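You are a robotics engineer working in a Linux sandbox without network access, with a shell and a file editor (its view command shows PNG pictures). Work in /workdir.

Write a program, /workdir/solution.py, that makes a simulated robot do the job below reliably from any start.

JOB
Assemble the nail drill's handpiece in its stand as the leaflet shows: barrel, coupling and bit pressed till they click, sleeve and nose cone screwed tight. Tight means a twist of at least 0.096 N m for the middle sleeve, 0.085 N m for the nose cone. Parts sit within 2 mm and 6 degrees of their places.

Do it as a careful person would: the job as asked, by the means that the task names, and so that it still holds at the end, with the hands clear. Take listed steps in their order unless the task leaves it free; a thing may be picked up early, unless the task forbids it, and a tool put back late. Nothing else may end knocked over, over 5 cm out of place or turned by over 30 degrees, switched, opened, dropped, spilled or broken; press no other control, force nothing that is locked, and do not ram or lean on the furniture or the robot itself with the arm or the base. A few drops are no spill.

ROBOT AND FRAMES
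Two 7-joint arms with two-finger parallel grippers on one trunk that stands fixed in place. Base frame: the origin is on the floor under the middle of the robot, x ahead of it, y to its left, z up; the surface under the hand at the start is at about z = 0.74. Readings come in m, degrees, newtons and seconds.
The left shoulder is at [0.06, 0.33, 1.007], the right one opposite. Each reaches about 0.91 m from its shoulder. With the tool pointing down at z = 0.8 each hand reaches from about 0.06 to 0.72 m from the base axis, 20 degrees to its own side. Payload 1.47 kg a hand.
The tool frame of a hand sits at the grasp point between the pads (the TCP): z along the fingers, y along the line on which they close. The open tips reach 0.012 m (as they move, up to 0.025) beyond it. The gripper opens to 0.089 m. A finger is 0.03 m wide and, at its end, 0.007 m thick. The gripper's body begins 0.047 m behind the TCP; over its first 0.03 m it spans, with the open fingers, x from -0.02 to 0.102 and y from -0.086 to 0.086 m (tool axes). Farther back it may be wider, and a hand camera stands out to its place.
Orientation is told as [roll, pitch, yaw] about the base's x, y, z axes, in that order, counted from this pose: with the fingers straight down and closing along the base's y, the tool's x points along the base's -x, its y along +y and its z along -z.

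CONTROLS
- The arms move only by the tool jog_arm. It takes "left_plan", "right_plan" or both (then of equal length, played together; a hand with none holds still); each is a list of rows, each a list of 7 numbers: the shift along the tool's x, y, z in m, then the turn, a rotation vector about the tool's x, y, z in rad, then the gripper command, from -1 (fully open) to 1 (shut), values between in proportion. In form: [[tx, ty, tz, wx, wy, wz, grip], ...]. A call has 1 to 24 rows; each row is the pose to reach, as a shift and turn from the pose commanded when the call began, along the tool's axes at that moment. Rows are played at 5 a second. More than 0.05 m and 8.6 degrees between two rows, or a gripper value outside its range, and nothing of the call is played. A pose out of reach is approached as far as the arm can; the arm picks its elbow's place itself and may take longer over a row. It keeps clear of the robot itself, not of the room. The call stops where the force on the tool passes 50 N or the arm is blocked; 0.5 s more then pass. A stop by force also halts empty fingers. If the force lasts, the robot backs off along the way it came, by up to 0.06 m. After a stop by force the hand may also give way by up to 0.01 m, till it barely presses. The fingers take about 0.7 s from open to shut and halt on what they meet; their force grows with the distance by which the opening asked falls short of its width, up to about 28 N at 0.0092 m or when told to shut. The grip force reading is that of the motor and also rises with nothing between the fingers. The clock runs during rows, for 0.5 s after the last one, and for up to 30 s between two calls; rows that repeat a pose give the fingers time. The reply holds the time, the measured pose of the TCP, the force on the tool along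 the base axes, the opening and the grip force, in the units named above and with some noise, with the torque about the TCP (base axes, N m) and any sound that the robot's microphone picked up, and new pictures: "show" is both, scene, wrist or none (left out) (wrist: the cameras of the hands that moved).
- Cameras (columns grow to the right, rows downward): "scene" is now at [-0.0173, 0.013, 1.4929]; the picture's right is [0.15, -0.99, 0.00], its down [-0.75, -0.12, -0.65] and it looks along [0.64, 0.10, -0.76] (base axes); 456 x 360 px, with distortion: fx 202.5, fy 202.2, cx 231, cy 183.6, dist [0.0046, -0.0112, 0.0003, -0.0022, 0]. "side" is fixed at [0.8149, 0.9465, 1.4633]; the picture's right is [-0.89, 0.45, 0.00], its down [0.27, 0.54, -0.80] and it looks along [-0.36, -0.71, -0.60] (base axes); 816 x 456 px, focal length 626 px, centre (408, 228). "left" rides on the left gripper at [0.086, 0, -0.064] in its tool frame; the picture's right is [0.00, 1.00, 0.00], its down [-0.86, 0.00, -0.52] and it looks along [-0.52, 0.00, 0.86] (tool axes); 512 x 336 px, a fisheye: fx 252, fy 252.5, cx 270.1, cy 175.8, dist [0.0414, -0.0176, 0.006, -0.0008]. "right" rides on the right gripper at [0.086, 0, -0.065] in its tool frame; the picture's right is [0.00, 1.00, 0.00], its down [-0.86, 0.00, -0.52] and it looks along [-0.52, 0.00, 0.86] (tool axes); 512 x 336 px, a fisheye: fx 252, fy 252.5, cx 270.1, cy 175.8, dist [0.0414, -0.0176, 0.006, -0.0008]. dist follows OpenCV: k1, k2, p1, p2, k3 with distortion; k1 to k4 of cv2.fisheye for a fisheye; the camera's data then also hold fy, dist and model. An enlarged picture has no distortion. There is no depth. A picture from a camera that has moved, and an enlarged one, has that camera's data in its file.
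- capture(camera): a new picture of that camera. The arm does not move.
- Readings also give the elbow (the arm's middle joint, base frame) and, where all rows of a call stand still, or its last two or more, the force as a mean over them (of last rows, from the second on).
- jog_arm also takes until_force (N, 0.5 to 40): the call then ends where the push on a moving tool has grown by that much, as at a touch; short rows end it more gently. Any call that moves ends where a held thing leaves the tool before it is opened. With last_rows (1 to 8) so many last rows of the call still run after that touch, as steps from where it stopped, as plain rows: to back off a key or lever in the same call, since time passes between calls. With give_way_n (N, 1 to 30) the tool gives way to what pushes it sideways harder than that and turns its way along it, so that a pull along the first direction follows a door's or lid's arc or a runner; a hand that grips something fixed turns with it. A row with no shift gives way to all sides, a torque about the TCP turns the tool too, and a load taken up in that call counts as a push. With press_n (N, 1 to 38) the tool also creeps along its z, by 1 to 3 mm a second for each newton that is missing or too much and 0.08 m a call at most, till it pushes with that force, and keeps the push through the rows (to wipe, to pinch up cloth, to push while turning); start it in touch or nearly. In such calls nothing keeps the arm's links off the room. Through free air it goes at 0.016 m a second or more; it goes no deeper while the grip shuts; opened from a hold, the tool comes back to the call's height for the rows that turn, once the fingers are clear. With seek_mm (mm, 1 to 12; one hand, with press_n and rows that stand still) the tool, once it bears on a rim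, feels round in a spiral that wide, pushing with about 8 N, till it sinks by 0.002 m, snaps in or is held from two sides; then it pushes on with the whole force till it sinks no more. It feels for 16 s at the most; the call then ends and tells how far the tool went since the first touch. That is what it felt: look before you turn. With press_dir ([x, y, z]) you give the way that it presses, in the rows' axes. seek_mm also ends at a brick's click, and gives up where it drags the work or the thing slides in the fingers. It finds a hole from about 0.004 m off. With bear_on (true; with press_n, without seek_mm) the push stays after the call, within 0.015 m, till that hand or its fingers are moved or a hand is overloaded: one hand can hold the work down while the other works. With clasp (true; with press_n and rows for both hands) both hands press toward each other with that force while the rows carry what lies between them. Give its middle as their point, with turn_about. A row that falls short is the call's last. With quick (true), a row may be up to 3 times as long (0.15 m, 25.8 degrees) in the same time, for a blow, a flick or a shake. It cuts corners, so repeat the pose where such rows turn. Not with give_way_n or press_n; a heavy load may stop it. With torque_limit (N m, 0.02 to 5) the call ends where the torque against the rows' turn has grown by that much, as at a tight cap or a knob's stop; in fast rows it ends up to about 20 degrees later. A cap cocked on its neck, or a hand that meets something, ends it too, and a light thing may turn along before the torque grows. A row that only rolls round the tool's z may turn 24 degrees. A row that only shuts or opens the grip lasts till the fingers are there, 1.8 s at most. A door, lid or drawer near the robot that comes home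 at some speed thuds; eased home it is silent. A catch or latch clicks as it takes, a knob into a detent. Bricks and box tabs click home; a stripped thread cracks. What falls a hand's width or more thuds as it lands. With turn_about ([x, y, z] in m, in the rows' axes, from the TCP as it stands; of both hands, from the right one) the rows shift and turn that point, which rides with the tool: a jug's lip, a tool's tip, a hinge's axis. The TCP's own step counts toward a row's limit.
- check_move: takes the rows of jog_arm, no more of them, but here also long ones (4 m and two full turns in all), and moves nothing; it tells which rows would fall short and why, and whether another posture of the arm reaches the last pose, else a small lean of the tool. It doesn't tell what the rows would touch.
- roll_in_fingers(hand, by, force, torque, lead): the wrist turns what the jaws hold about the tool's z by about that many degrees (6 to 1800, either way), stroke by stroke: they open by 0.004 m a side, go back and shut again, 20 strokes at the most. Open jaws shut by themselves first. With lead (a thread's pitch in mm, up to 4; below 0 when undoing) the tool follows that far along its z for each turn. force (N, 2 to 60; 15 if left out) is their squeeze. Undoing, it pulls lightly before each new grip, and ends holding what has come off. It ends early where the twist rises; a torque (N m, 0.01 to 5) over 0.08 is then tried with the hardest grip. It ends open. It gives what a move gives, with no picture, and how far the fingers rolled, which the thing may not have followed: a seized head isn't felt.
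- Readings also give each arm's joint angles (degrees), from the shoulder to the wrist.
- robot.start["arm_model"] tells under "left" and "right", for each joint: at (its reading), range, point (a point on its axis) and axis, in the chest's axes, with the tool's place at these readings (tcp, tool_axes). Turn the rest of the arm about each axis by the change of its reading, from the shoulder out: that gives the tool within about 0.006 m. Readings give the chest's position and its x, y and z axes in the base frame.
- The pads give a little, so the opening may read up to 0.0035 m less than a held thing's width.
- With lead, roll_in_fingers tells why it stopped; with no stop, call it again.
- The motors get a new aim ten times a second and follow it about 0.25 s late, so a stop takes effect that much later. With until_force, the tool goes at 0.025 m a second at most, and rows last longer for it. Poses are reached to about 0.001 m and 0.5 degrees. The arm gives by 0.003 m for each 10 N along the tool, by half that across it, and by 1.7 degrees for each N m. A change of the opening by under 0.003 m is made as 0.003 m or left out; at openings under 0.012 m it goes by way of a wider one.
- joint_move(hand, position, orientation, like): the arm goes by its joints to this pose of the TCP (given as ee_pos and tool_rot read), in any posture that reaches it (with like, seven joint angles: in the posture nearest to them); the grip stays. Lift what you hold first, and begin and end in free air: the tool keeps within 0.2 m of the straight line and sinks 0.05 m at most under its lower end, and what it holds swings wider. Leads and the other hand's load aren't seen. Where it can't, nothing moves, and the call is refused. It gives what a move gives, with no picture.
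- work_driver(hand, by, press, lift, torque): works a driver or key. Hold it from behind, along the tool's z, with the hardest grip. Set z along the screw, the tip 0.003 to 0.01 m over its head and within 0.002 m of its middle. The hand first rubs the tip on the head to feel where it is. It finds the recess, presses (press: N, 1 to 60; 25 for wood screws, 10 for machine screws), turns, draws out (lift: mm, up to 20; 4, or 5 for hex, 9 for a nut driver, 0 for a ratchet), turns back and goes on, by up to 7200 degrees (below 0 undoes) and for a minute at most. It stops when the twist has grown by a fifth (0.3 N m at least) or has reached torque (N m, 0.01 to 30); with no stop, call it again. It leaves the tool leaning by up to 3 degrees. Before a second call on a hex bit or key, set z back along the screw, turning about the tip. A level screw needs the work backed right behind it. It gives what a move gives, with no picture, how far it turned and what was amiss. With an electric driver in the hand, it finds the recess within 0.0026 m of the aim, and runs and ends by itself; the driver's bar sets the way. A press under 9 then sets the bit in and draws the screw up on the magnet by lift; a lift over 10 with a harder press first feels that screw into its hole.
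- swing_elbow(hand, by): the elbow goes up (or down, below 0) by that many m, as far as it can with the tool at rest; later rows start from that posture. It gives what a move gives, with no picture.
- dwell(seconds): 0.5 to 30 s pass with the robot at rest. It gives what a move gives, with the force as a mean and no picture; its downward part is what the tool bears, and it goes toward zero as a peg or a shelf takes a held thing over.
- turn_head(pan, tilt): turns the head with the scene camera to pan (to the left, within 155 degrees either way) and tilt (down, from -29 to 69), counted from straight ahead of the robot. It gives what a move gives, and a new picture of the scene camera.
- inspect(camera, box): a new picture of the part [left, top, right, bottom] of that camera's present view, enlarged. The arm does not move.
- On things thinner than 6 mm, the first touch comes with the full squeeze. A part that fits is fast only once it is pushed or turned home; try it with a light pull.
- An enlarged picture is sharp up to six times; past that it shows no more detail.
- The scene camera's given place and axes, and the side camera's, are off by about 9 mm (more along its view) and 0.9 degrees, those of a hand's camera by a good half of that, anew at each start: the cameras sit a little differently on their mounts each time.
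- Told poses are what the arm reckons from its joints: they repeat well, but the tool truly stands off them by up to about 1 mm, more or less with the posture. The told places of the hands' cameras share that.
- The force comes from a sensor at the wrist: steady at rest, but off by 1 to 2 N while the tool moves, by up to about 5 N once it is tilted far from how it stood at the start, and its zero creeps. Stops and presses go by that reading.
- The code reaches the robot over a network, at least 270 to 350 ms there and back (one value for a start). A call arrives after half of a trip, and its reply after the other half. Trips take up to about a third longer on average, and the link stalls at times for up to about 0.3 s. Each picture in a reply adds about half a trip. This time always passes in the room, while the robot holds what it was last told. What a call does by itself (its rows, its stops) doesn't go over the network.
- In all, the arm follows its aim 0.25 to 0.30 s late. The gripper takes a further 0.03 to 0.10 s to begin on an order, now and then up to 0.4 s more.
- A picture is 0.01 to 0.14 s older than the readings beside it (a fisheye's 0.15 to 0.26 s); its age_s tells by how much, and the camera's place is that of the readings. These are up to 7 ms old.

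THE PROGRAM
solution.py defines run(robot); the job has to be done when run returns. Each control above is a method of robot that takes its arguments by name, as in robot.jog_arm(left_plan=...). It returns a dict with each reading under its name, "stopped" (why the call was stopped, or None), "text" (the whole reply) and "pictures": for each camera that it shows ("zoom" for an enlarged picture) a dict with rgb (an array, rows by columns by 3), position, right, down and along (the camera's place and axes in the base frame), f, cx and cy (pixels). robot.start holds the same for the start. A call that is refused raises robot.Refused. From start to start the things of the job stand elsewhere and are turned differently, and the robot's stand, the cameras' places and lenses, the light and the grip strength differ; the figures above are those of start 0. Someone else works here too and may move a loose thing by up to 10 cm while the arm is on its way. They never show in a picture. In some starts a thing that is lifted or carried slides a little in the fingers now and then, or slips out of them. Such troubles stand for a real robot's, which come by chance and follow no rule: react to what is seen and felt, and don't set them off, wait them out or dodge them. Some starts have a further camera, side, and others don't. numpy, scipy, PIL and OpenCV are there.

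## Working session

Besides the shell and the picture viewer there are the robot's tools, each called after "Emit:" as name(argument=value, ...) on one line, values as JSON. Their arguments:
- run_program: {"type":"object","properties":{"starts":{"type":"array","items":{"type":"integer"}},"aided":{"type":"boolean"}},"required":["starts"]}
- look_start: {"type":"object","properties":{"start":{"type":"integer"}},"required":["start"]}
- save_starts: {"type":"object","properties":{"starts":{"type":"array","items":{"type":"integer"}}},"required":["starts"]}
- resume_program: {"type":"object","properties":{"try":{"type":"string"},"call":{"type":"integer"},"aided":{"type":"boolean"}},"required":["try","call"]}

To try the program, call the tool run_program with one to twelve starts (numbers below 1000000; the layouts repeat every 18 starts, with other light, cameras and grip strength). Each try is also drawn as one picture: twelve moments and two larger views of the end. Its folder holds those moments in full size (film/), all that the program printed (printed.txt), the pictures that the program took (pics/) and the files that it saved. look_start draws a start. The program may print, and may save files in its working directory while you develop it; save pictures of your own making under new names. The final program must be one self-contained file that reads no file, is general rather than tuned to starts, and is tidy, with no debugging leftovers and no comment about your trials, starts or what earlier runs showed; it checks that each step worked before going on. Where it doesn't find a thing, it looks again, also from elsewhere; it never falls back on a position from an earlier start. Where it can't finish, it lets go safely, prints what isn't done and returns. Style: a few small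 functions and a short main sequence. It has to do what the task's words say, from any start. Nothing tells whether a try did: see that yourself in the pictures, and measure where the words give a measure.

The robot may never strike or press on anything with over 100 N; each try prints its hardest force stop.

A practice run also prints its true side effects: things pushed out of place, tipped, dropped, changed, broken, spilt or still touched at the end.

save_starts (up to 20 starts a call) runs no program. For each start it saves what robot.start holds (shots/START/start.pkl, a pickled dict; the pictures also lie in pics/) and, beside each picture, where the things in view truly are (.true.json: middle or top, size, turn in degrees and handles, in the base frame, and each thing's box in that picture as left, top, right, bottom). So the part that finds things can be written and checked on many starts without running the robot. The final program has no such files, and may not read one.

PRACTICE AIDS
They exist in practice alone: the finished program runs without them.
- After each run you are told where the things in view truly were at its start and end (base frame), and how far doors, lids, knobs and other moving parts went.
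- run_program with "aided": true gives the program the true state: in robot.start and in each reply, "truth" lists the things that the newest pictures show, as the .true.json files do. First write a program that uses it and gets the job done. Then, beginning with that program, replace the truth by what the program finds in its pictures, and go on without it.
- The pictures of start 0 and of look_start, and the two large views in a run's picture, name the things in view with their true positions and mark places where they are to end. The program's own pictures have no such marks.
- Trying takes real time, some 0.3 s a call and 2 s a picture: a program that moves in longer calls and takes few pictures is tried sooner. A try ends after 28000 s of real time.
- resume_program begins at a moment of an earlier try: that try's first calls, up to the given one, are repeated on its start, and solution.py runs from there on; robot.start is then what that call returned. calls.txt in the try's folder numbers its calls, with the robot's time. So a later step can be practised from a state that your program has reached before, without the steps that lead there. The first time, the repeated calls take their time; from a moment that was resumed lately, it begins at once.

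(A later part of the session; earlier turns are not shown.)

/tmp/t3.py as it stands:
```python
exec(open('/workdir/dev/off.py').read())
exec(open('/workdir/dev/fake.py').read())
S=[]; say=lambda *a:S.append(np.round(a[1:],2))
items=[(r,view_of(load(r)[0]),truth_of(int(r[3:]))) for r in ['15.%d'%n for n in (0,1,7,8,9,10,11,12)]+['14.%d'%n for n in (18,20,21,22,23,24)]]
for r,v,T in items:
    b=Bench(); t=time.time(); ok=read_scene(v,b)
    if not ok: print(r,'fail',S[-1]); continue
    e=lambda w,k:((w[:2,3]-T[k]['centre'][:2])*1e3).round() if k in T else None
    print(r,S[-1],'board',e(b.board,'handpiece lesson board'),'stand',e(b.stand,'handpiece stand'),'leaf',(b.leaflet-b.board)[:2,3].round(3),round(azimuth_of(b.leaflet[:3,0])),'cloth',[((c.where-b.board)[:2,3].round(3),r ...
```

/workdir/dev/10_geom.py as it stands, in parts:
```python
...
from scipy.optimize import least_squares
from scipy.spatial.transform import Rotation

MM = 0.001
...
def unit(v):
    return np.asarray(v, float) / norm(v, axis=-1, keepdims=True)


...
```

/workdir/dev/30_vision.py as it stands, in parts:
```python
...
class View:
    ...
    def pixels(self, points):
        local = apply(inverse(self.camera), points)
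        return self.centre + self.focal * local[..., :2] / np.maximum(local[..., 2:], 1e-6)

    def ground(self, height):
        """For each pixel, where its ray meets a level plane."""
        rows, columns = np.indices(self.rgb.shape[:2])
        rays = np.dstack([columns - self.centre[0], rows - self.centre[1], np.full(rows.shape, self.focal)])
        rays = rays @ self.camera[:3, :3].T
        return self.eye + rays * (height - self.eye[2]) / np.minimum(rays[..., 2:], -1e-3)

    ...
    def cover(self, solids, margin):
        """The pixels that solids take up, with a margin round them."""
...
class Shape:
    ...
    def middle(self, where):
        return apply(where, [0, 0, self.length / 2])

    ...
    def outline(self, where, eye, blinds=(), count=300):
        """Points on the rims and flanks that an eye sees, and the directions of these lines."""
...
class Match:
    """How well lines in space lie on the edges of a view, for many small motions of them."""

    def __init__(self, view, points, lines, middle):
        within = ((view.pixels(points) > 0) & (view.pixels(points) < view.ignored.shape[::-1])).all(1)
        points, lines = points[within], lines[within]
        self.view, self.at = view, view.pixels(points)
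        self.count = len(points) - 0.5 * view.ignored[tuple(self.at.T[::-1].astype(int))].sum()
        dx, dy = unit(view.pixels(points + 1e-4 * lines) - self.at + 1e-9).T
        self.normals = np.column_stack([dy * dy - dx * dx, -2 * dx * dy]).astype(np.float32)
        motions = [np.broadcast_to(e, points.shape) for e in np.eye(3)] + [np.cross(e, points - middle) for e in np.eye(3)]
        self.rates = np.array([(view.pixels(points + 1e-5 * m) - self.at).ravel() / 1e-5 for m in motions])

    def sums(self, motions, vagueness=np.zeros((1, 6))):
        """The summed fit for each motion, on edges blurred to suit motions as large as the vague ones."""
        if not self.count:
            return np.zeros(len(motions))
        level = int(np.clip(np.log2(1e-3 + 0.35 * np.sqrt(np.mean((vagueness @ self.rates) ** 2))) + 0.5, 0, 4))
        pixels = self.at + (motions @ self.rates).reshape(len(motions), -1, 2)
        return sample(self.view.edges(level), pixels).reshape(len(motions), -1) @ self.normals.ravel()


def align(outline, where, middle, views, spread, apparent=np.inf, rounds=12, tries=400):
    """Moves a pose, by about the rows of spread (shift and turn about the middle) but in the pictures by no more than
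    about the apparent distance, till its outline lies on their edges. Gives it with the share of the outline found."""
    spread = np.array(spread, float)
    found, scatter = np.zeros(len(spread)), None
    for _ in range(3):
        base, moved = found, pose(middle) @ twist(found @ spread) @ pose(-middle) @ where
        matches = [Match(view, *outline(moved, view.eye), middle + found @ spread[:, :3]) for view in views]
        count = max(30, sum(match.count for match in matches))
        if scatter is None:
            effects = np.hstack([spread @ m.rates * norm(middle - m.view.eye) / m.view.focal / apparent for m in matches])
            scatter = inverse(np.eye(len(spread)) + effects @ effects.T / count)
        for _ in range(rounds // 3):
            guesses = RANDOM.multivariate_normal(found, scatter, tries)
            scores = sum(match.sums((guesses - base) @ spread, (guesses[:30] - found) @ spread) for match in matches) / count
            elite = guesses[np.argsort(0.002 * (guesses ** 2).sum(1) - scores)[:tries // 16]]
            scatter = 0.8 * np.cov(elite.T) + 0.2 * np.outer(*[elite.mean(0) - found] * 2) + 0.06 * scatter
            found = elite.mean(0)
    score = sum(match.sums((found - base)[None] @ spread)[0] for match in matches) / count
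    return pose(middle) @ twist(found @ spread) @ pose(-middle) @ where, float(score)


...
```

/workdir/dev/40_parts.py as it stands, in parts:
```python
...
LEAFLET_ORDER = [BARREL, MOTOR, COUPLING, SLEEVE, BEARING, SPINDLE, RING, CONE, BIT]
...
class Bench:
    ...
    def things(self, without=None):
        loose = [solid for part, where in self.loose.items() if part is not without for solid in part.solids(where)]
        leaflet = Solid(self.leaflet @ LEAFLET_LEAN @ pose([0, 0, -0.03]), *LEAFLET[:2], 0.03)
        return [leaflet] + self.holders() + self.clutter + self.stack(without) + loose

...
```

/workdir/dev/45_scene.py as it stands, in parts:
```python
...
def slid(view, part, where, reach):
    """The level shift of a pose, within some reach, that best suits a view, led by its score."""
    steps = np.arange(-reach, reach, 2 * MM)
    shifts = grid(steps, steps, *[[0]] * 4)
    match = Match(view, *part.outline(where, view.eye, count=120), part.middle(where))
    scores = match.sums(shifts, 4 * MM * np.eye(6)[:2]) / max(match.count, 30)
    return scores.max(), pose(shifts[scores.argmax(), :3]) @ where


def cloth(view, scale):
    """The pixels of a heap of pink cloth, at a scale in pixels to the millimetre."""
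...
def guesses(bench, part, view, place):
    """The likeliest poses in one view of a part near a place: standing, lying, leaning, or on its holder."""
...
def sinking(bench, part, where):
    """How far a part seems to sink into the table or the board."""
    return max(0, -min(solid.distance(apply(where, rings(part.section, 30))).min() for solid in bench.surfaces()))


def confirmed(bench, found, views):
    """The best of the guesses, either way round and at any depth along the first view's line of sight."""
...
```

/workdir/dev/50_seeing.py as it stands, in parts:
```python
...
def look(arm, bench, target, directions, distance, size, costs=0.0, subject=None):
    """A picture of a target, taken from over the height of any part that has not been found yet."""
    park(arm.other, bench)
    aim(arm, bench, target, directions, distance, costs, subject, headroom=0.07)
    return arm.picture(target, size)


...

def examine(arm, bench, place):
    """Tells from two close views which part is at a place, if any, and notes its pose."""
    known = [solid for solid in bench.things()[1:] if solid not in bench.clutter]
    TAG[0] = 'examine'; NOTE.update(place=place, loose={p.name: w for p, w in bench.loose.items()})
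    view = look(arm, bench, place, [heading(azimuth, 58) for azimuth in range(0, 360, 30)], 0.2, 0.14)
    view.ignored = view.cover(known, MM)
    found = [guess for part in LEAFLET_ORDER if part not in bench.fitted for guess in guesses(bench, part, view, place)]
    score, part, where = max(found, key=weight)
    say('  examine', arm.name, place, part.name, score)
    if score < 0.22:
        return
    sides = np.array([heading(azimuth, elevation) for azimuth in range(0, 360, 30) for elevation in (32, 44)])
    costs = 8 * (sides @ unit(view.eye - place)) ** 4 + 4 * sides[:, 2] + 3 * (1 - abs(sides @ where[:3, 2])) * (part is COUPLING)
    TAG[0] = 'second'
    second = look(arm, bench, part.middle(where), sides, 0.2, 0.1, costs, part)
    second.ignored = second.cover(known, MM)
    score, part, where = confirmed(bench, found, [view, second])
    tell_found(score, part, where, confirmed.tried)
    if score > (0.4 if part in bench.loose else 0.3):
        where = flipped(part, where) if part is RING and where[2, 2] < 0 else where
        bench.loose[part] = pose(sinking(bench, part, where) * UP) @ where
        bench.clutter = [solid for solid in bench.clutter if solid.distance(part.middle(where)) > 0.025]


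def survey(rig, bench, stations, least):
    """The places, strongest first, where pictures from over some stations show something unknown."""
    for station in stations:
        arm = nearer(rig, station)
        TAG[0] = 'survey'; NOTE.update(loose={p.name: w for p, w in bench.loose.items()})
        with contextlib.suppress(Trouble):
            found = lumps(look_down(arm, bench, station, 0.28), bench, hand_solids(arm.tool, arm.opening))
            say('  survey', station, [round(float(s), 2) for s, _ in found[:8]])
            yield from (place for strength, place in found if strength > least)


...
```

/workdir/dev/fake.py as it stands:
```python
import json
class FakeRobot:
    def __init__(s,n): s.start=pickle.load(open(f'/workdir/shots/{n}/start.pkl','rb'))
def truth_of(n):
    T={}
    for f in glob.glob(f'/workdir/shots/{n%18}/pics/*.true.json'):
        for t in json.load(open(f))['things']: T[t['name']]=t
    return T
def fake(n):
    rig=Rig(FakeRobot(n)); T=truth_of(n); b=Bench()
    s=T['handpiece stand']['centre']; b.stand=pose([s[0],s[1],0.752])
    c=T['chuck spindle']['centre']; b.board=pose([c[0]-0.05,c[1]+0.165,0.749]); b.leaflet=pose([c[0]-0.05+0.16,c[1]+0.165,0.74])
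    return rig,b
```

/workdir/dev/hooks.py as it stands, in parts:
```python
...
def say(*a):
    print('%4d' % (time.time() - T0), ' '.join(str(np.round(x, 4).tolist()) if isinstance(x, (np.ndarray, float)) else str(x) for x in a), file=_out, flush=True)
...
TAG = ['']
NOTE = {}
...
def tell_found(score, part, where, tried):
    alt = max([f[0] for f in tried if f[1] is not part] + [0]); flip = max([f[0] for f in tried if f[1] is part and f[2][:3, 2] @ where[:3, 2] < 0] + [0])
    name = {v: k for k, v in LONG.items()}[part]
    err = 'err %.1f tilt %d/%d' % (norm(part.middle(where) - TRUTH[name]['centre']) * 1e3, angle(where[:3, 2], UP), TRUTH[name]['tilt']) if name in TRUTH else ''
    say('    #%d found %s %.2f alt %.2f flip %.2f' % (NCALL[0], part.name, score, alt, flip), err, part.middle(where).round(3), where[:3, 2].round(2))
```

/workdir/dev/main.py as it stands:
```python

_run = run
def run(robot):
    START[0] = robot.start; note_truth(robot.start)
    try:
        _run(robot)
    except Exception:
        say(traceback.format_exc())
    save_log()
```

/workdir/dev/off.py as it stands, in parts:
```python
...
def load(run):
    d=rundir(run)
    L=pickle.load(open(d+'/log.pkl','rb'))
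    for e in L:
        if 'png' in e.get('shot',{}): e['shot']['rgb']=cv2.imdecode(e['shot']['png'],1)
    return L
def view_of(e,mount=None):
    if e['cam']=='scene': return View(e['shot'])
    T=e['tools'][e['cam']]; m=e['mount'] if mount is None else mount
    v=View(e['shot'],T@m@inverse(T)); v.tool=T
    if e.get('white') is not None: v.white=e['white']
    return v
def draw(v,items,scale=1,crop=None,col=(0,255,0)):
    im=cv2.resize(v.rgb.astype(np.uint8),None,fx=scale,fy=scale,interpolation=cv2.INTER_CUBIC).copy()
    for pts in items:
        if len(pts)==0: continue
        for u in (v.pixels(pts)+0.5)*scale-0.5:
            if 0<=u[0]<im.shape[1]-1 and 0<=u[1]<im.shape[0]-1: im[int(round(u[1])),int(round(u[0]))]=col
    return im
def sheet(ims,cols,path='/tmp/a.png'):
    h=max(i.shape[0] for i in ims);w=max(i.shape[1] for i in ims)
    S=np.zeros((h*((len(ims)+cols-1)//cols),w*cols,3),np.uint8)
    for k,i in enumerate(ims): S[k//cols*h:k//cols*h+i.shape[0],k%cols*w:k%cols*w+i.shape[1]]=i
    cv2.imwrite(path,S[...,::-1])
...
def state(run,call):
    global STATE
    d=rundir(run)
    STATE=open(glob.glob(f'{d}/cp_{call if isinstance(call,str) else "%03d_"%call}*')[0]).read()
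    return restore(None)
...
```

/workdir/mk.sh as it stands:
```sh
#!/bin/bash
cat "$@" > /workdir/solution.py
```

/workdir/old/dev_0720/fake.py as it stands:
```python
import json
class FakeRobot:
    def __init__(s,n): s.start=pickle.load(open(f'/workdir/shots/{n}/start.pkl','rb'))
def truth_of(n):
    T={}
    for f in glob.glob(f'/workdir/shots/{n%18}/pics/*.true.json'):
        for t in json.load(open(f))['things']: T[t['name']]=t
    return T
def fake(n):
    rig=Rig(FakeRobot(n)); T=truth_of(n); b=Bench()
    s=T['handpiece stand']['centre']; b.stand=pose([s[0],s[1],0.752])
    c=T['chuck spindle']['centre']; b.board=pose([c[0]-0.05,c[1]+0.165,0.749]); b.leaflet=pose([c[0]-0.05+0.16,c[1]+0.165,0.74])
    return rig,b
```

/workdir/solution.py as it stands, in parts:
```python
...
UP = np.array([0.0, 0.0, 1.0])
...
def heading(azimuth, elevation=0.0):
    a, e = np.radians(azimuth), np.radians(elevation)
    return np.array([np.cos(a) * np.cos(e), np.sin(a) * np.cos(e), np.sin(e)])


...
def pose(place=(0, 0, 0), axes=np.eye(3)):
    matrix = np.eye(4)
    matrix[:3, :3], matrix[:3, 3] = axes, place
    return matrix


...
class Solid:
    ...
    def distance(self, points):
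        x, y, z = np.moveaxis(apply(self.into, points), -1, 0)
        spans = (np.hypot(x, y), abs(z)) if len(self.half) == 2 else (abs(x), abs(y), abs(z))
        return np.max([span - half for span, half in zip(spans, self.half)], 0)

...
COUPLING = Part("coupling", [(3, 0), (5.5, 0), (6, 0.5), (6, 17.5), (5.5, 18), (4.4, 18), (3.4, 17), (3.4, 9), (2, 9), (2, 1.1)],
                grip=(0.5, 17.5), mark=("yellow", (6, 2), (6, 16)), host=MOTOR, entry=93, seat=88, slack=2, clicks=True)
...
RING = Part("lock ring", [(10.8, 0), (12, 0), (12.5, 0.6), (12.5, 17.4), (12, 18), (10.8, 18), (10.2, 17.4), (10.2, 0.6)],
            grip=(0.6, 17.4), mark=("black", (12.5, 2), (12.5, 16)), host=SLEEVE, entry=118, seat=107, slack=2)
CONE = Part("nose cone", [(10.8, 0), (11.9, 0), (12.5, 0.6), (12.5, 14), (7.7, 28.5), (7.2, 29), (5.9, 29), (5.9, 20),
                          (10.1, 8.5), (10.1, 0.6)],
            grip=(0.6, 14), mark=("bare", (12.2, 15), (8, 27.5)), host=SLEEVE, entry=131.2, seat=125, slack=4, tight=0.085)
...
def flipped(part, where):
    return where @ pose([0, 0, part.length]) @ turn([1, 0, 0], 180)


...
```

View /tmp/a.png

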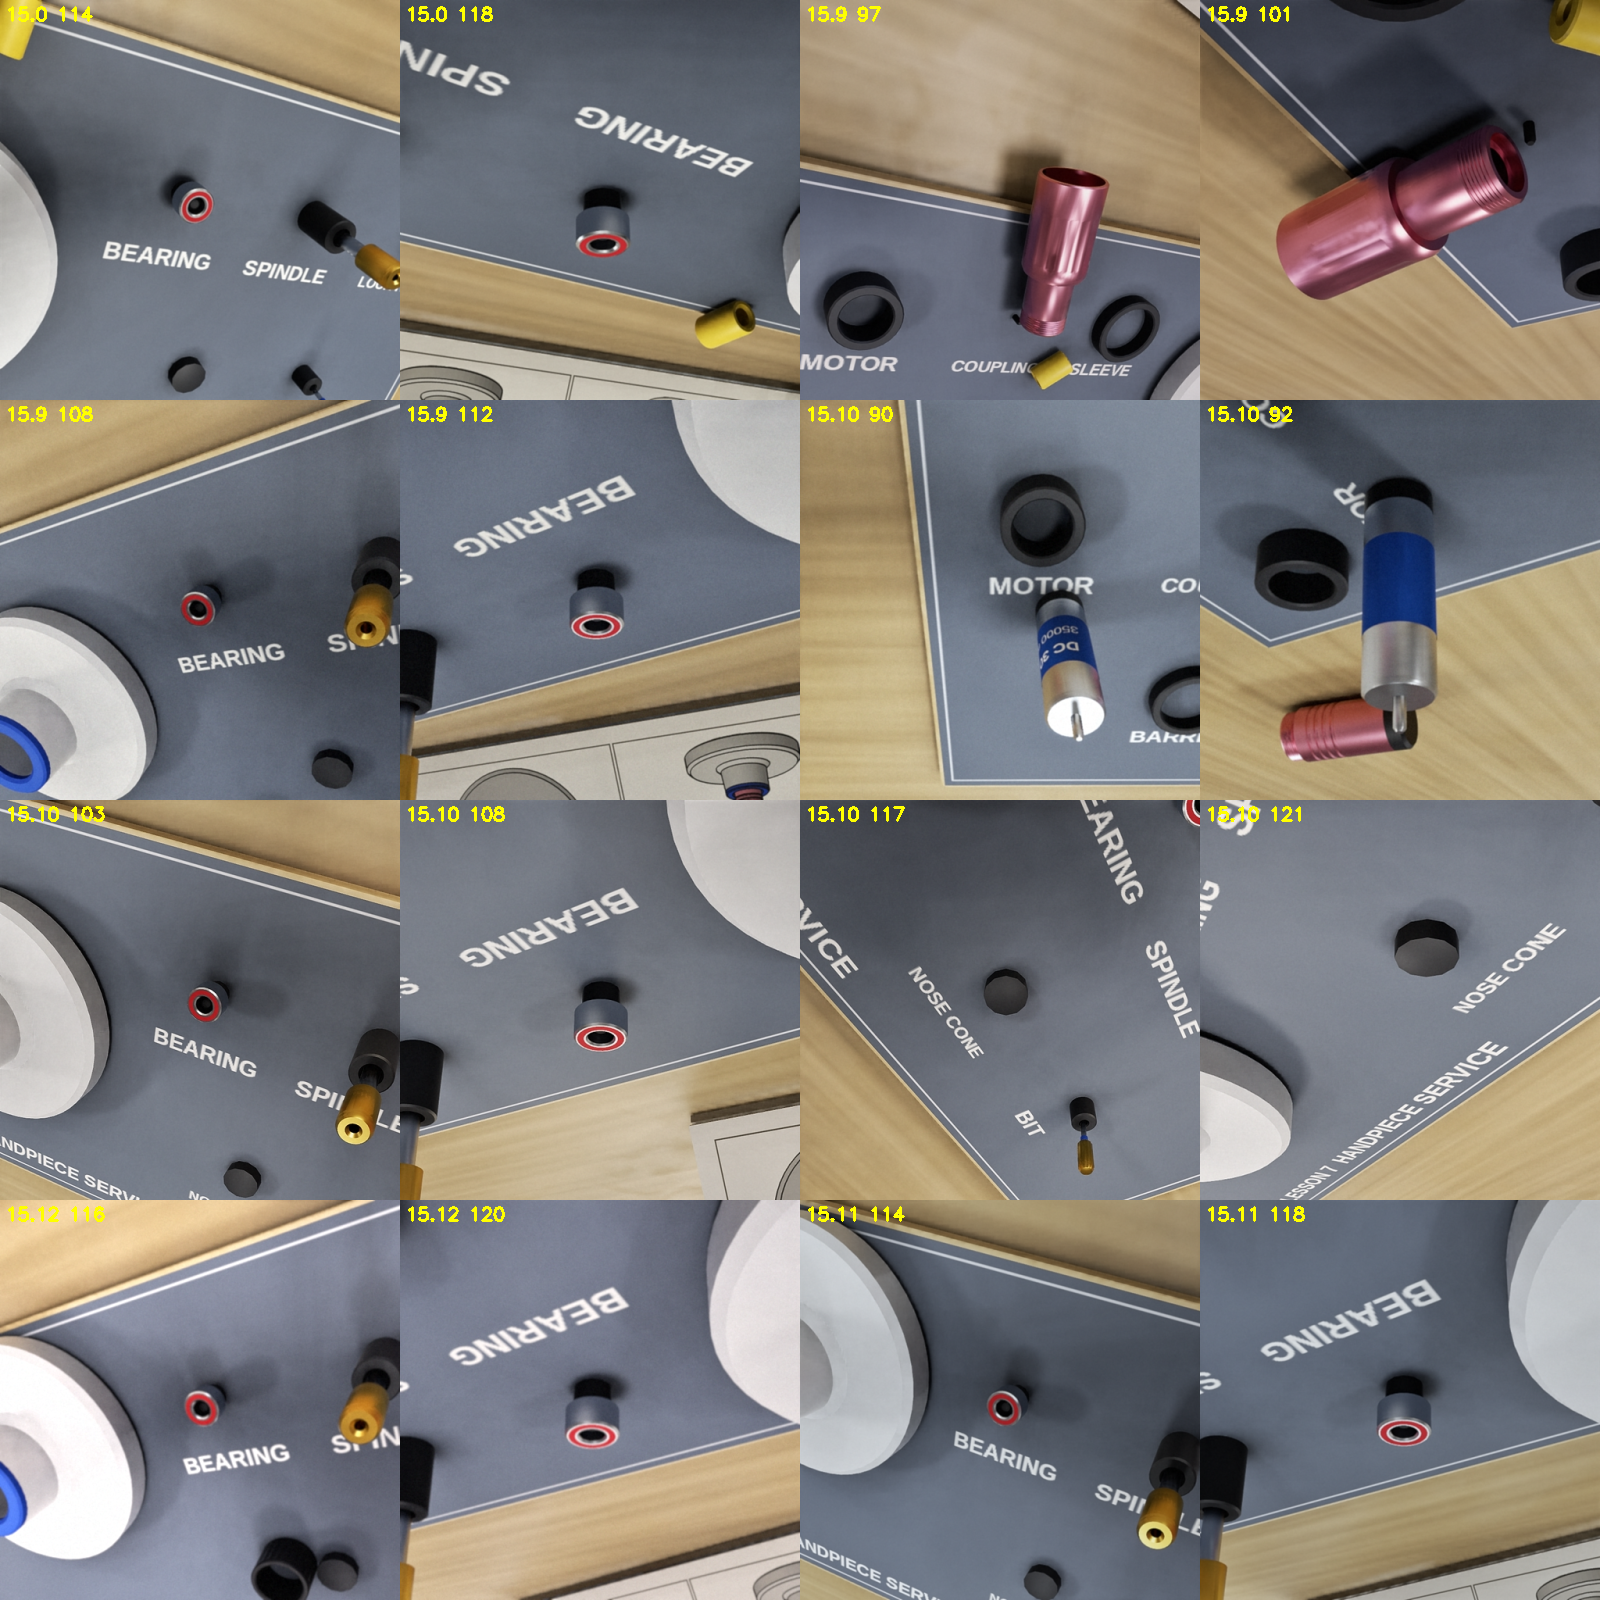

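```bash
cd /workdir; cat > /tmp/v2.py <<'E'
exec(open('/workdir/dev/off.py').read())
exec(open('/workdir/dev/fake.py').read())
ims=[]
for r,ns in (('15.10',[66,90,117,103]),):
    L=load(r); rig,b,_=state(r,'*bearings')
    for i,e in enumerate(L):
        if e['n'] in ns:
            v,w=view_of(e),view_of(L[i+1]); place=v.ground(b.table+0.018)[256,256]
            known=[s for s in b.things()[1:] if s not in b.clutter]
            v.ignored=v.cover(known,MM); w.ignored=w.cover(known,MM)
            found=[g for p in LEAFLET_ORDER for g in guesses(b,p,v,place)]
            s,p,u=confirmed(b,found,[v,w]); print(e['n'],p.name,s,p.middle(u),u[:3,2],sinking(b,p,u))
            if e['n']==66: b.loose[p]=u; continue
            for x in (v,w):
                im=draw(x,[p.outline(u,x.eye,count=900)[0]]); im[x.ignored]=im[x.ignored]//2+np.uint8([0,0,80]); ims.append(im)
sheet(ims,3)
E
rm -f /tmp/a.png; python3 /tmp/v2.py
```

```text
66 motor 0.45659698216261063 [0.603  0.2265 0.7828] [0.0038 0.0021 1.    ] 0.0006950994741702866
90 nose cone 0.2798145458262454 [0.6225 0.2577 0.7649] [-0.0038 -0.9908 -0.1355] 0
103 motor 0.11494362392149401 [ 0.6805 -0.0817  0.7664] [ 0.0026  1.     -0.0014] 0
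117 nose cone 0.27586811634904823 [ 0.522  -0.159   0.7602] [ 0.8549 -0.0043 -0.5188] 0.002582472282663557
```

View /tmp/a.png

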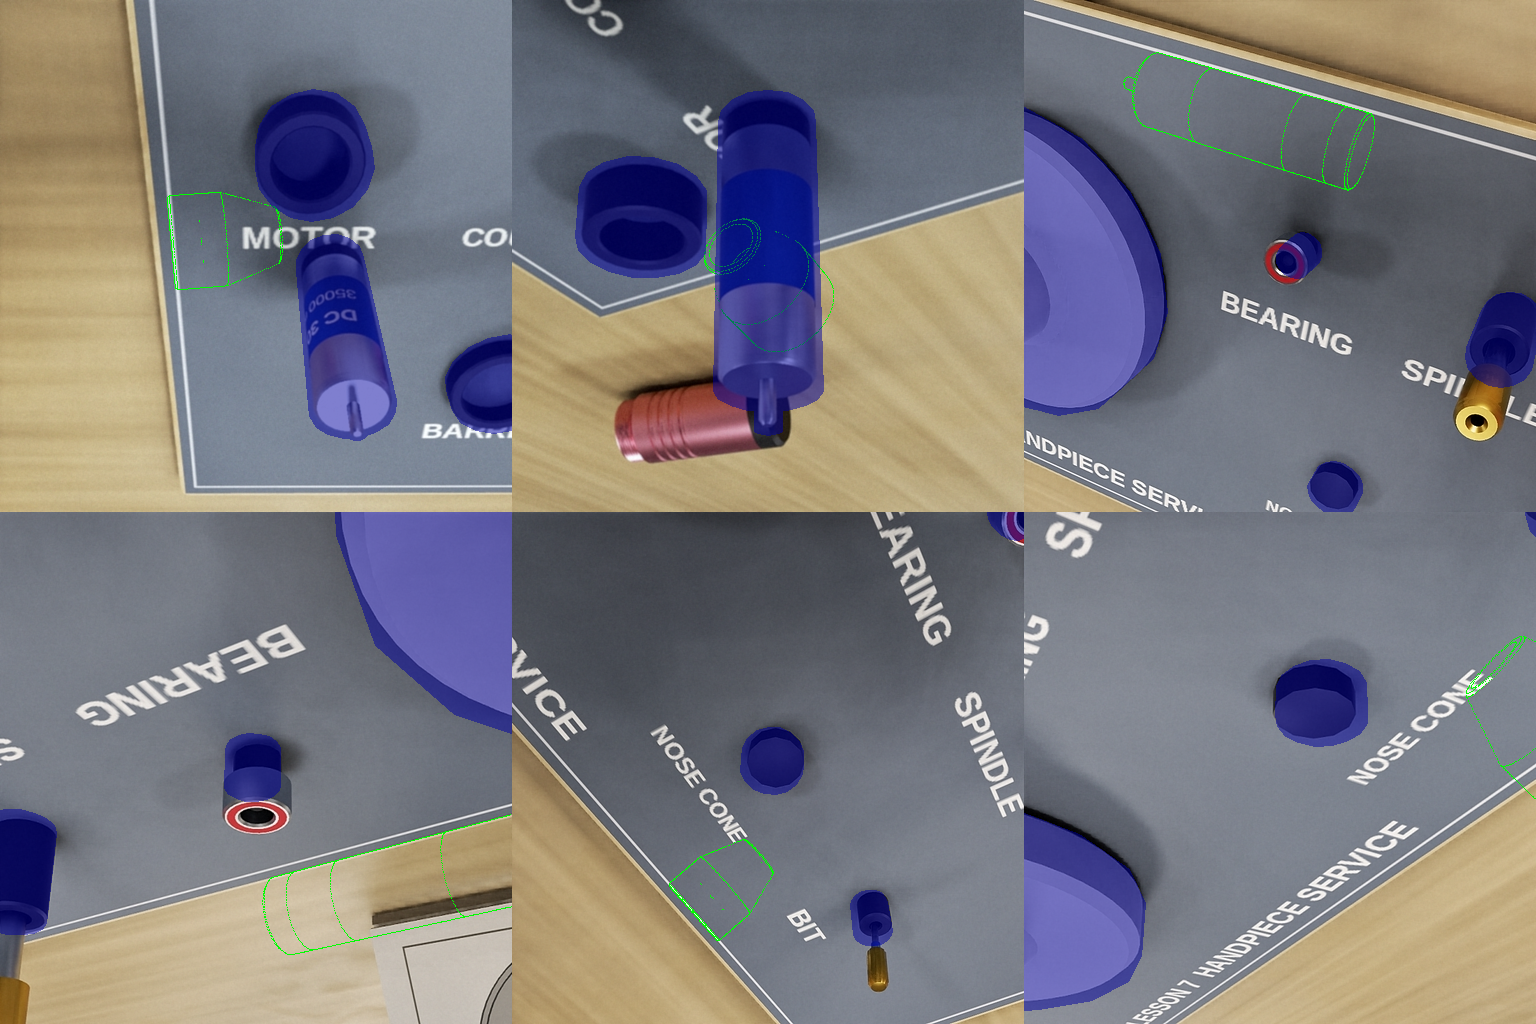

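```bash
cd /workdir; python3 - <<'E'
p='dev/30_vision.py'; s=open(p).read()
old=s[s.index("        within = ((view.pixels(points) > 0)"):s.index("        motions = [np.broadcast_to")]
new='''        within = ((view.pixels(points) > 0) & (view.pixels(points) < view.ignored.shape[::-1])).all(1)
        points, lines = points[within], lines[within]
        self.view, self.at = view, view.pixels(points)
        weights = 1 / np.maximum(0, 1 - cdist(self.at, self.at) / 6).sum(1)
        self.count = weights @ (1 - 0.5 * view.ignored[tuple(self.at.T[::-1].astype(int))])
        dx, dy = unit(view.pixels(points + 1e-4 * lines) - self.at + 1e-9).T
        self.normals = (weights * [dy * dy - dx * dx, -2 * dx * dy]).T.astype(np.float32)
'''
s=s.replace(old,new).replace('''"""How well lines in space lie on the edges of a view, for many small motions of them."""''','''"""How well lines in space lie on the edges of a view, for many small motions of them. Points that crowd count less."""''')
s=s.replace("count = max(30, sum(match.count","count = max(20, sum(match.count")
open(p,'w').write(s)
p='dev/45_scene.py'; s=open(p).read()
s=s.replace("max(match.count, 30)","max(match.count, 20)")
open(p,'w').write(s)
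p='dev/10_geom.py'; s=open(p).read()
s=s.replace("from scipy.spatial.transform","from scipy.spatial.distance import cdist\nfrom scipy.spatial.transform")
open(p,'w').write(s)
s=open('/tmp/t5.py').read()
s=s.replace("known=[s for s in b.things()[1:] if s not in b.clutter]","known=[s for s in b.things()[1:] if s not in b.clutter and (s.half[0]>0.005 or s.half[1]>0.004)]")
open('/tmp/t5.py','w').write(s)
E
(python3 /tmp/t5.py 15.0 15.12 15.7 15.8 > /tmp/o1 2>&1 & python3 /tmp/t5.py 15.9 15.10 15.11 > /tmp/o2 2>&1; wait); cat /tmp/o1 /tmp/o2; python3 /tmp/t3.py 2>&1 | tail -30
```

```text
15.0 44 nose con 0.31 w0.151 -> nose con 0.36 w0.173 alt 0.19 flip 0.10 err 0.7 8s 
15.0 50 lock rin 0.57 w0.261 -> lock rin 0.47 w0.214 alt 0.32 flip 0.47 err 0.7 8s 
15.0 66 coupling 0.58 w0.243 -> coupling 0.49 w0.205 alt 0.22 flip 0.44 err 0.7 8s 
15.0 76 motor    0.52 w0.281 -> motor    0.41 w0.224 alt 0.11 flip 0.29 err 1.5 8s 
15.0 82 barrel   0.42 w0.225 -> barrel   0.43 w0.231 alt 0.17 flip 0.15 err 1.5 8s 
15.0 88 middle s 0.50 w0.274 -> middle s 0.47 w0.259 alt 0.17 flip 0.12 err 0.4 8s 
15.0 114 bearing  0.42 w0.162 -> bearing  0.43 w0.166 alt 0.08 flip 0.33 err 0.7 8s 
15.0 123 spindle  0.53 w0.270 -> spindle  0.54 w0.277 alt 0.13 flip 0.16 err 1.1 8s 
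15.0 127 bit      0.52 w0.243 -> bit      0.51 w0.236 alt 0.07 flip 0.08 err 0.9 9s 
15.12 46 middle s 0.36 w0.201 -> middle s 0.34 w0.187 alt 0.14 flip 0.19 err 557.6 7s <<<<
15.12 61 lock rin 0.52 w0.238 -> lock rin 0.44 w0.198 alt 0.25 flip 0.44 err 1.0 8s 
15.12 69 nose con 0.35 w0.167 -> nose con 0.30 w0.146 alt 0.12 flip 0.04 err 1.0 8s 
15.12 83 barrel   0.44 w0.236 -> barrel   0.50 w0.268 alt 0.12 flip 0.20 err 0.4 8s 
15.12 87 coupling 0.76 w0.315 -> coupling 0.66 w0.275 alt 0.15 flip 0.60 err 0.5 9s 
15.12 93 spindle  0.50 w0.252 -> middle s 0.56 w0.310 alt 0.28 flip 0.09 err 0.6 8s 
15.12 99 motor    0.63 w0.345 -> motor    0.50 w0.271 alt 0.12 flip 0.31 err 1.0 8s 
15.12 105 spindle  0.20 w0.100 -> nose con 0.08 w0.037 alt 0.07 flip 0.06 err 367.1 8s <<<<
15.12 116 bearing  0.36 w0.138 -> bearing  0.34 w0.131 alt 0.10 flip 0.29 err 1.3 8s 
15.12 124 spindle  0.43 w0.219 -> spindle  0.34 w0.172 alt 0.14 flip 0.07 err 0.5 8s 
15.12 130 bit      0.50 w0.231 -> bit      0.44 w0.205 alt 0.09 flip 0.05 err 0.4 8s 
15.7 53 spindle  0.45 w0.227 -> spindle  0.41 w0.207 alt 0.19 flip 0.08 err 1.0 8s 
15.7 61 lock rin 0.63 w0.287 -> lock rin 0.55 w0.251 alt 0.34 flip 0.55 err 0.4 8s 
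15.7 71 middle s 0.49 w0.270 -> middle s 0.37 w0.207 alt 0.11 flip 0.10 err 0.7 8s 
15.7 75 nose con 0.21 w0.102 -> nose con 0.25 w0.122 alt 0.12 flip 0.05 err 1.3 7s 
15.7 79 motor    0.56 w0.304 -> motor    0.45 w0.245 alt 0.10 flip 0.27 err 1.3 7s 
15.7 85 coupling 0.57 w0.236 -> coupling 0.52 w0.218 alt 0.15 flip 0.45 err 0.3 7s 
15.7 94 barrel   0.39 w0.213 -> barrel   0.38 w0.204 alt 0.20 flip 0.22 err 0.3 8s 
15.7 106 bearing  0.41 w0.158 -> bearing  0.41 w0.156 alt 0.10 flip 0.34 err 0.5 8s 
15.7 112 bit      0.51 w0.237 -> bit      0.48 w0.221 alt 0.08 flip 0.04 err 0.7 7s 
15.7 118 bit      0.23 w0.106 -> bit      0.15 w0.069 alt 0.11 flip 0.09 err 483.4 7s <<<<
15.7 126 nose con 0.17 w0.083 -> bearing  0.09 w0.035 alt 0.08 flip 0.06 err 654.9 6s <<<<
15.7 132 nose con 0.24 w0.116 -> nose con 0.10 w0.049 alt 0.09 flip 0.08 err 878.4 5s <<<<
15.8 54 spindle  0.24 w0.120 -> nose con 0.32 w0.153 alt 0.12 flip 0.04 err 1.7 6s 
15.8 62 lock rin 0.64 w0.289 -> lock rin 0.59 w0.271 alt 0.38 flip 0.59 err 1.2 5s 
15.8 70 coupling 0.70 w0.291 -> coupling 0.48 w0.200 alt 0.36 flip 0.45 err 2.5 6s 
15.8 80 bearing  0.26 w0.098 -> nose con 0.12 w0.060 alt 0.09 flip 0.11 err 159.2 5s <<<<
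15.8 86 middle s 0.46 w0.256 -> middle s 0.42 w0.230 alt 0.17 flip 0.11 err 1.3 5s 
15.8 95 barrel   0.48 w0.258 -> barrel   0.45 w0.246 alt 0.19 flip 0.21 err 0.9 5s 
15.8 109 motor    0.63 w0.341 -> motor    0.46 w0.249 alt 0.14 flip 0.20 err 1.0 5s 
15.8 119 bearing  0.40 w0.154 -> bearing  0.46 w0.177 alt 0.10 flip 0.37 err 1.5 5s 
15.8 127 spindle  0.48 w0.247 -> spindle  0.53 w0.269 alt 0.15 flip 0.12 err 1.9 6s 
15.8 133 bit      0.53 w0.246 -> bit      0.57 w0.265 alt 0.09 flip 0.07 err 1.5 6s 
15.9 48 nose con 0.38 w0.185 -> nose con 0.33 w0.157 alt 0.13 flip 0.04 err 0.3 8s 
15.9 58 lock rin 0.52 w0.235 -> lock rin 0.48 w0.217 alt 0.33 flip 0.48 err 1.0 8s 
15.9 69 barrel   0.45 w0.245 -> barrel   0.49 w0.265 alt 0.20 flip 0.17 err 1.1 8s 
15.9 77 middle s 0.57 w0.314 -> middle s 0.57 w0.317 alt 0.12 flip 0.11 err 0.9 8s 
15.9 85 coupling 0.69 w0.287 -> coupling 0.57 w0.238 alt 0.14 flip 0.52 err 0.4 8s 
15.9 93 motor    0.66 w0.360 -> motor    0.48 w0.261 alt 0.11 flip 0.24 err 1.1 8s 
15.9 97 spindle  0.35 w0.176 -> spindle  0.21 w0.108 alt 0.24 flip 0.07 err 372.2 8s <<<<
15.9 108 bearing  0.42 w0.161 -> bearing  0.44 w0.170 alt 0.10 flip 0.36 err 1.1 8s 
15.9 116 spindle  0.50 w0.257 -> spindle  0.42 w0.212 alt 0.11 flip 0.12 err 1.0 8s 
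15.9 120 bit      0.54 w0.251 -> bit      0.56 w0.260 alt 0.08 flip 0.04 err 1.1 9s 
15.10 49 lock rin 0.61 w0.276 -> lock rin 0.60 w0.271 alt 0.37 flip 0.60 err 1.3 8s 
15.10 62 middle s 0.38 w0.211 -> middle s 0.33 w0.182 alt 0.14 flip 0.08 err 0.7 8s 
15.10 66 motor    0.53 w0.289 -> motor    0.44 w0.238 alt 0.17 flip 0.29 err 0.6 8s 
15.10 75 coupling 0.61 w0.252 -> coupling 0.55 w0.228 alt 0.18 flip 0.49 err 1.4 8s 
15.10 84 barrel   0.49 w0.266 -> barrel   0.39 w0.210 alt 0.20 flip 0.17 err 0.9 8s 
15.10 90 bit      0.19 w0.089 -> nose con 0.15 w0.075 alt 0.16 flip 0.06 err 571.9 8s <<<<
15.10 96 bit      0.19 w0.088 -> spindle  0.11 w0.055 alt 0.08 flip 0.08 err 438.2 8s <<<<
15.10 103 bearing  0.43 w0.165 -> bearing  0.46 w0.178 alt 0.12 flip 0.37 err 1.0 8s 
15.10 113 spindle  0.52 w0.264 -> spindle  0.41 w0.209 alt 0.11 flip 0.05 err 1.2 8s 
15.10 117 middle s 0.11 w0.062 -> nose con 0.08 w0.037 alt 0.08 flip 0.02 err 209.7 8s <<<<
15.10 125 bit      0.49 w0.228 -> bit      0.59 w0.273 alt 0.10 flip 0.06 err 1.1 8s 
15.10 132 bit      0.30 w0.139 -> bit      0.12 w0.056 alt 0.09 flip 0.07 err 485.3 8s <<<<
15.11 48 lock rin 0.52 w0.239 -> lock rin 0.49 w0.221 alt 0.33 flip 0.49 err 1.7 8s 
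15.11 54 bit      0.56 w0.260 -> bit      0.54 w0.252 alt 0.33 flip 0.04 err 1.2 7s 
15.11 70 middle s 0.43 w0.240 -> middle s 0.43 w0.236 alt 0.14 flip 0.09 err 1.1 7s 
15.11 76 nose con 0.17 w0.082 -> nose con 0.12 w0.059 alt 0.14 flip 0.10 err 330.5 7s <<<<
15.11 89 barrel   0.48 w0.258 -> barrel   0.45 w0.245 alt 0.18 flip 0.21 err 1.3 7s 
15.11 97 coupling 0.55 w0.229 -> coupling 0.44 w0.184 alt 0.19 flip 0.40 err 0.7 8s 
15.11 106 motor    0.58 w0.318 -> motor    0.44 w0.241 alt 0.15 flip 0.29 err 1.8 8s 
15.11 114 bearing  0.43 w0.164 -> bearing  0.40 w0.153 alt 0.10 flip 0.32 err 1.3 7s 
15.11 122 spindle  0.48 w0.243 -> spindle  0.49 w0.248 alt 0.12 flip 0.05 err 1.7 7s 
15.0 [0.4  0.68 0.48] board [-3. -5.] stand [-1. -5.] leaf [ 0.178 -0.043] 3 cloth [(array([ 0.083, -0.406]), np.float64(0.087))] 0.5s
15.1 [0.31 0.38 0.48] board [-31.   9.] stand [-31.  13.] leaf [0.153 0.111] -5 cloth [(array([ 0.081, -0.387]), np.float64(0.094))] 0.4s
15.7 [0.41 0.49 0.48] board [ -3. -10.] stand [  1. -10.] leaf [0.181 0.076] 1 cloth [(array([ 0.082, -0.412]), np.float64(0.091))] 0.4s
15.8 [0.35 0.64 0.49] board None stand [  5. -12.] leaf [ 0.152 -0.005] 6 cloth [(array([ 0.078, -0.402]), np.float64(0.088))] 0.4s
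15.9 [0.42 0.8  0.49] board [-7.  4.] stand [-2.  3.] leaf [ 0.175 -0.052] -7 cloth [(array([ 0.083, -0.404]), np.float64(0.092))] 0.4s
15.10 [0.39 0.87 0.47] board [-4.  7.] stand [0. 9.] leaf [0.171 0.093] -4 cloth [(array([ 0.089, -0.396]), np.float64(0.091))] 0.4s
15.11 [0.33 0.41 0.4 ] board [ 3. 14.] stand [10. 11.] leaf [ 0.195 -0.048] 5 cloth [(array([ 0.089, -0.412]), np.float64(0.097))] 0.4s
15.12 [0.41 0.5  0.4 ] board [-6.  3.] stand [-4.  3.] leaf [ 0.183 -0.04 ] 10 cloth [(array([ 0.085, -0.404]), np.float64(0.096))] 0.4s
14.18 [0.37 0.78 0.46] board [ 9. -8.] stand [13. -9.] leaf [ 0.179 -0.043] 4 cloth [(array([ 0.086, -0.402]), np.float64(0.086))] 0.4s
14.20 [0.42 0.59 0.51] board [-19.  -8.] stand [-16.  -6.] leaf [0.156 0.09 ] -1 cloth [(array([ 0.081, -0.396]), np.float64(0.09))] 0.4s
14.21 [0.4  0.71 0.49] board [-7.  5.] stand [-4.  5.] leaf [ 0.178 -0.054] 3 cloth [(array([ 0.093, -0.4  ]), np.float64(0.09))] 0.5s
14.22 [0.36 0.67 0.46] board [-5. -5.] stand [-5. -7.] leaf [ 0.183 -0.052] -6 cloth [(array([ 0.074, -0.401]), np.float64(0.091))] 0.4s
14.23 [0.33 0.67 0.47] board [-7. -2.] stand [-6. -0.] leaf [0.164 0.011] 0 cloth [(array([ 0.083, -0.397]), np.float64(0.089))] 0.4s
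14.24 [0.35 0.49 0.46] board [ 9. 23.] stand [17. 23.] leaf [0.188 0.046] -6 cloth [(array([ 0.079, -0.403]), np.float64(0.086))] 0.4s
```

```bash
cd /workdir; cat > /tmp/v2.py <<'E'
exec(open('/workdir/dev/off.py').read())
exec(open('/workdir/dev/fake.py').read())
ims=[]
for r,ns in (('15.12',[46]),('15.7',[75]),('15.11',[76])):
    L=load(r); rig,b,_=state(r,'*bearings')
    for i,e in enumerate(L):
        if e['n'] in ns:
            v,w=view_of(e),view_of(L[i+1]); place=v.ground(b.table+0.018)[256,256]
            known=[s for s in b.things()[1:] if s not in b.clutter]
            v.ignored=v.cover(known,MM); w.ignored=w.cover(known,MM)
            found=[g for p in LEAFLET_ORDER for g in guesses(b,p,v,place)]
            s,p,u=confirmed(b,found,[v,w]); print(e['n'],p.name,s,p.middle(u),u[:3,2],sinking(b,p,u))
            for x in (v,w):
                im=draw(x,[p.outline(u,x.eye,count=900)[0]]); im[x.ignored]=im[x.ignored]//2+np.uint8([0,0,80]); ims.append(im)
sheet(ims,3)
E
rm -f /tmp/a.png; python3 /tmp/v2.py
```

```text
46 middle sleeve 0.31514930021640297 [ 0.6814 -0.4599  0.7668] [0.2362 0.7634 0.6011] 0.0038591145592482834
75 nose cone 0.25534643859953887 [0.5752 0.1893 0.7625] [-0.0118 -0.0175  0.9998] 0.0014936475608062173
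76 middle sleeve 0.4404342151797097 [0.5966 0.102  0.7628] [ 0.2869  0.9579 -0.0017] 0.0008339197796082788
```

View /tmp/a.png

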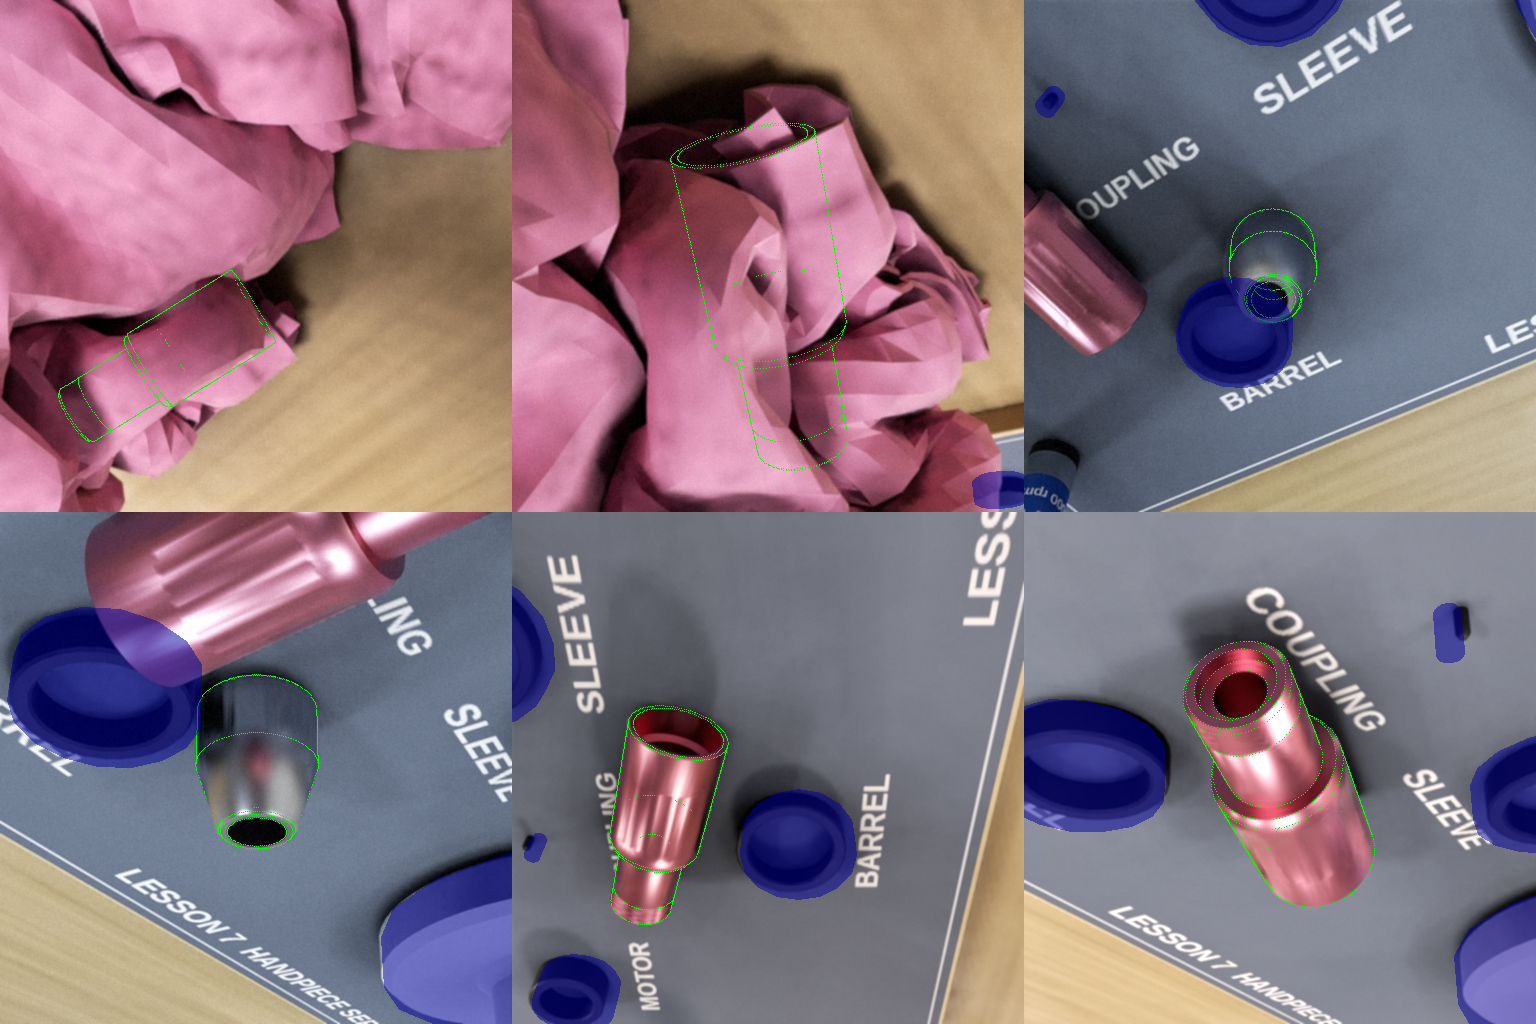

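```bash
cd /workdir; python3 - <<'E'
p='dev/50_seeing.py'; s=open(p).read()
old=s[s.index("def examine("):s.index("def survey(")]
new='''def close_look(arm, bench, target, directions, size, costs=0.0, subject=None):
    """A picture of a loose part, in which cloth and the known things count for nothing."""
    view = look(arm, bench, target, directions, 0.2, size, costs, subject)
    known = [solid for solid in bench.things()[1:] if solid not in bench.clutter and max(solid.half) > 5 * MM]
    view.ignored = view.cover(known, MM) | (cloth(view, MM * view.focal / 0.2) > 0)
    return view


def examine(arm, bench, place):
    """Tells from two close views which part is at a place, if any, and notes its pose."""
    TAG[0] = 'examine'; NOTE.update(place=place, loose={p.name: w for p, w in bench.loose.items()})
    view = close_look(arm, bench, place, [heading(azimuth, 58) for azimuth in range(0, 360, 30)], 0.14)
    found = [guess for part in LEAFLET_ORDER if part not in bench.fitted for guess in guesses(bench, part, view, place)]
    score, part, where = max(found, key=weight)
    say('  examine', arm.name, place, part.name, score)
    if score < 0.16:
        return
    sides = np.array([heading(azimuth, elevation) for azimuth in range(0, 360, 30) for elevation in (32, 44)])
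    costs = 8 * (sides @ unit(view.eye - place)) ** 4 + 4 * sides[:, 2] + 3 * (1 - abs(sides @ where[:3, 2])) * (part is COUPLING)
    TAG[0] = 'second'
    score, part, where = confirmed(bench, found, [view, close_look(arm, bench, part.middle(where), sides, 0.1, costs, part)])
    tell_found(score, part, where, confirmed.tried)
    if score > (0.35 if part in bench.loose else 0.19 if part is CONE else 0.27):
        where = flipped(part, where) if part is RING and where[2, 2] < 0 else where
        bench.loose[part] = pose(sinking(bench, part, where) * UP) @ where
        bench.clutter = [solid for solid in bench.clutter if solid.distance(part.middle(where)) > 0.025]


'''
s=s.replace(old,new)
open(p,'w').write(s)
E
cat > full.sh <<'E'
#!/bin/bash
./mk.sh dev/[1-8][0-9]_*.py dev/hooks.py dev/main.py; python3 -m py_compile solution.py
E
chmod +x full.sh; ./full.sh; cat out.sh
```

```text
#!/bin/bash
R=$(ls -d runs/*|tail -1); echo $R; cut -c1-${1:-260} $R/out.txt
```

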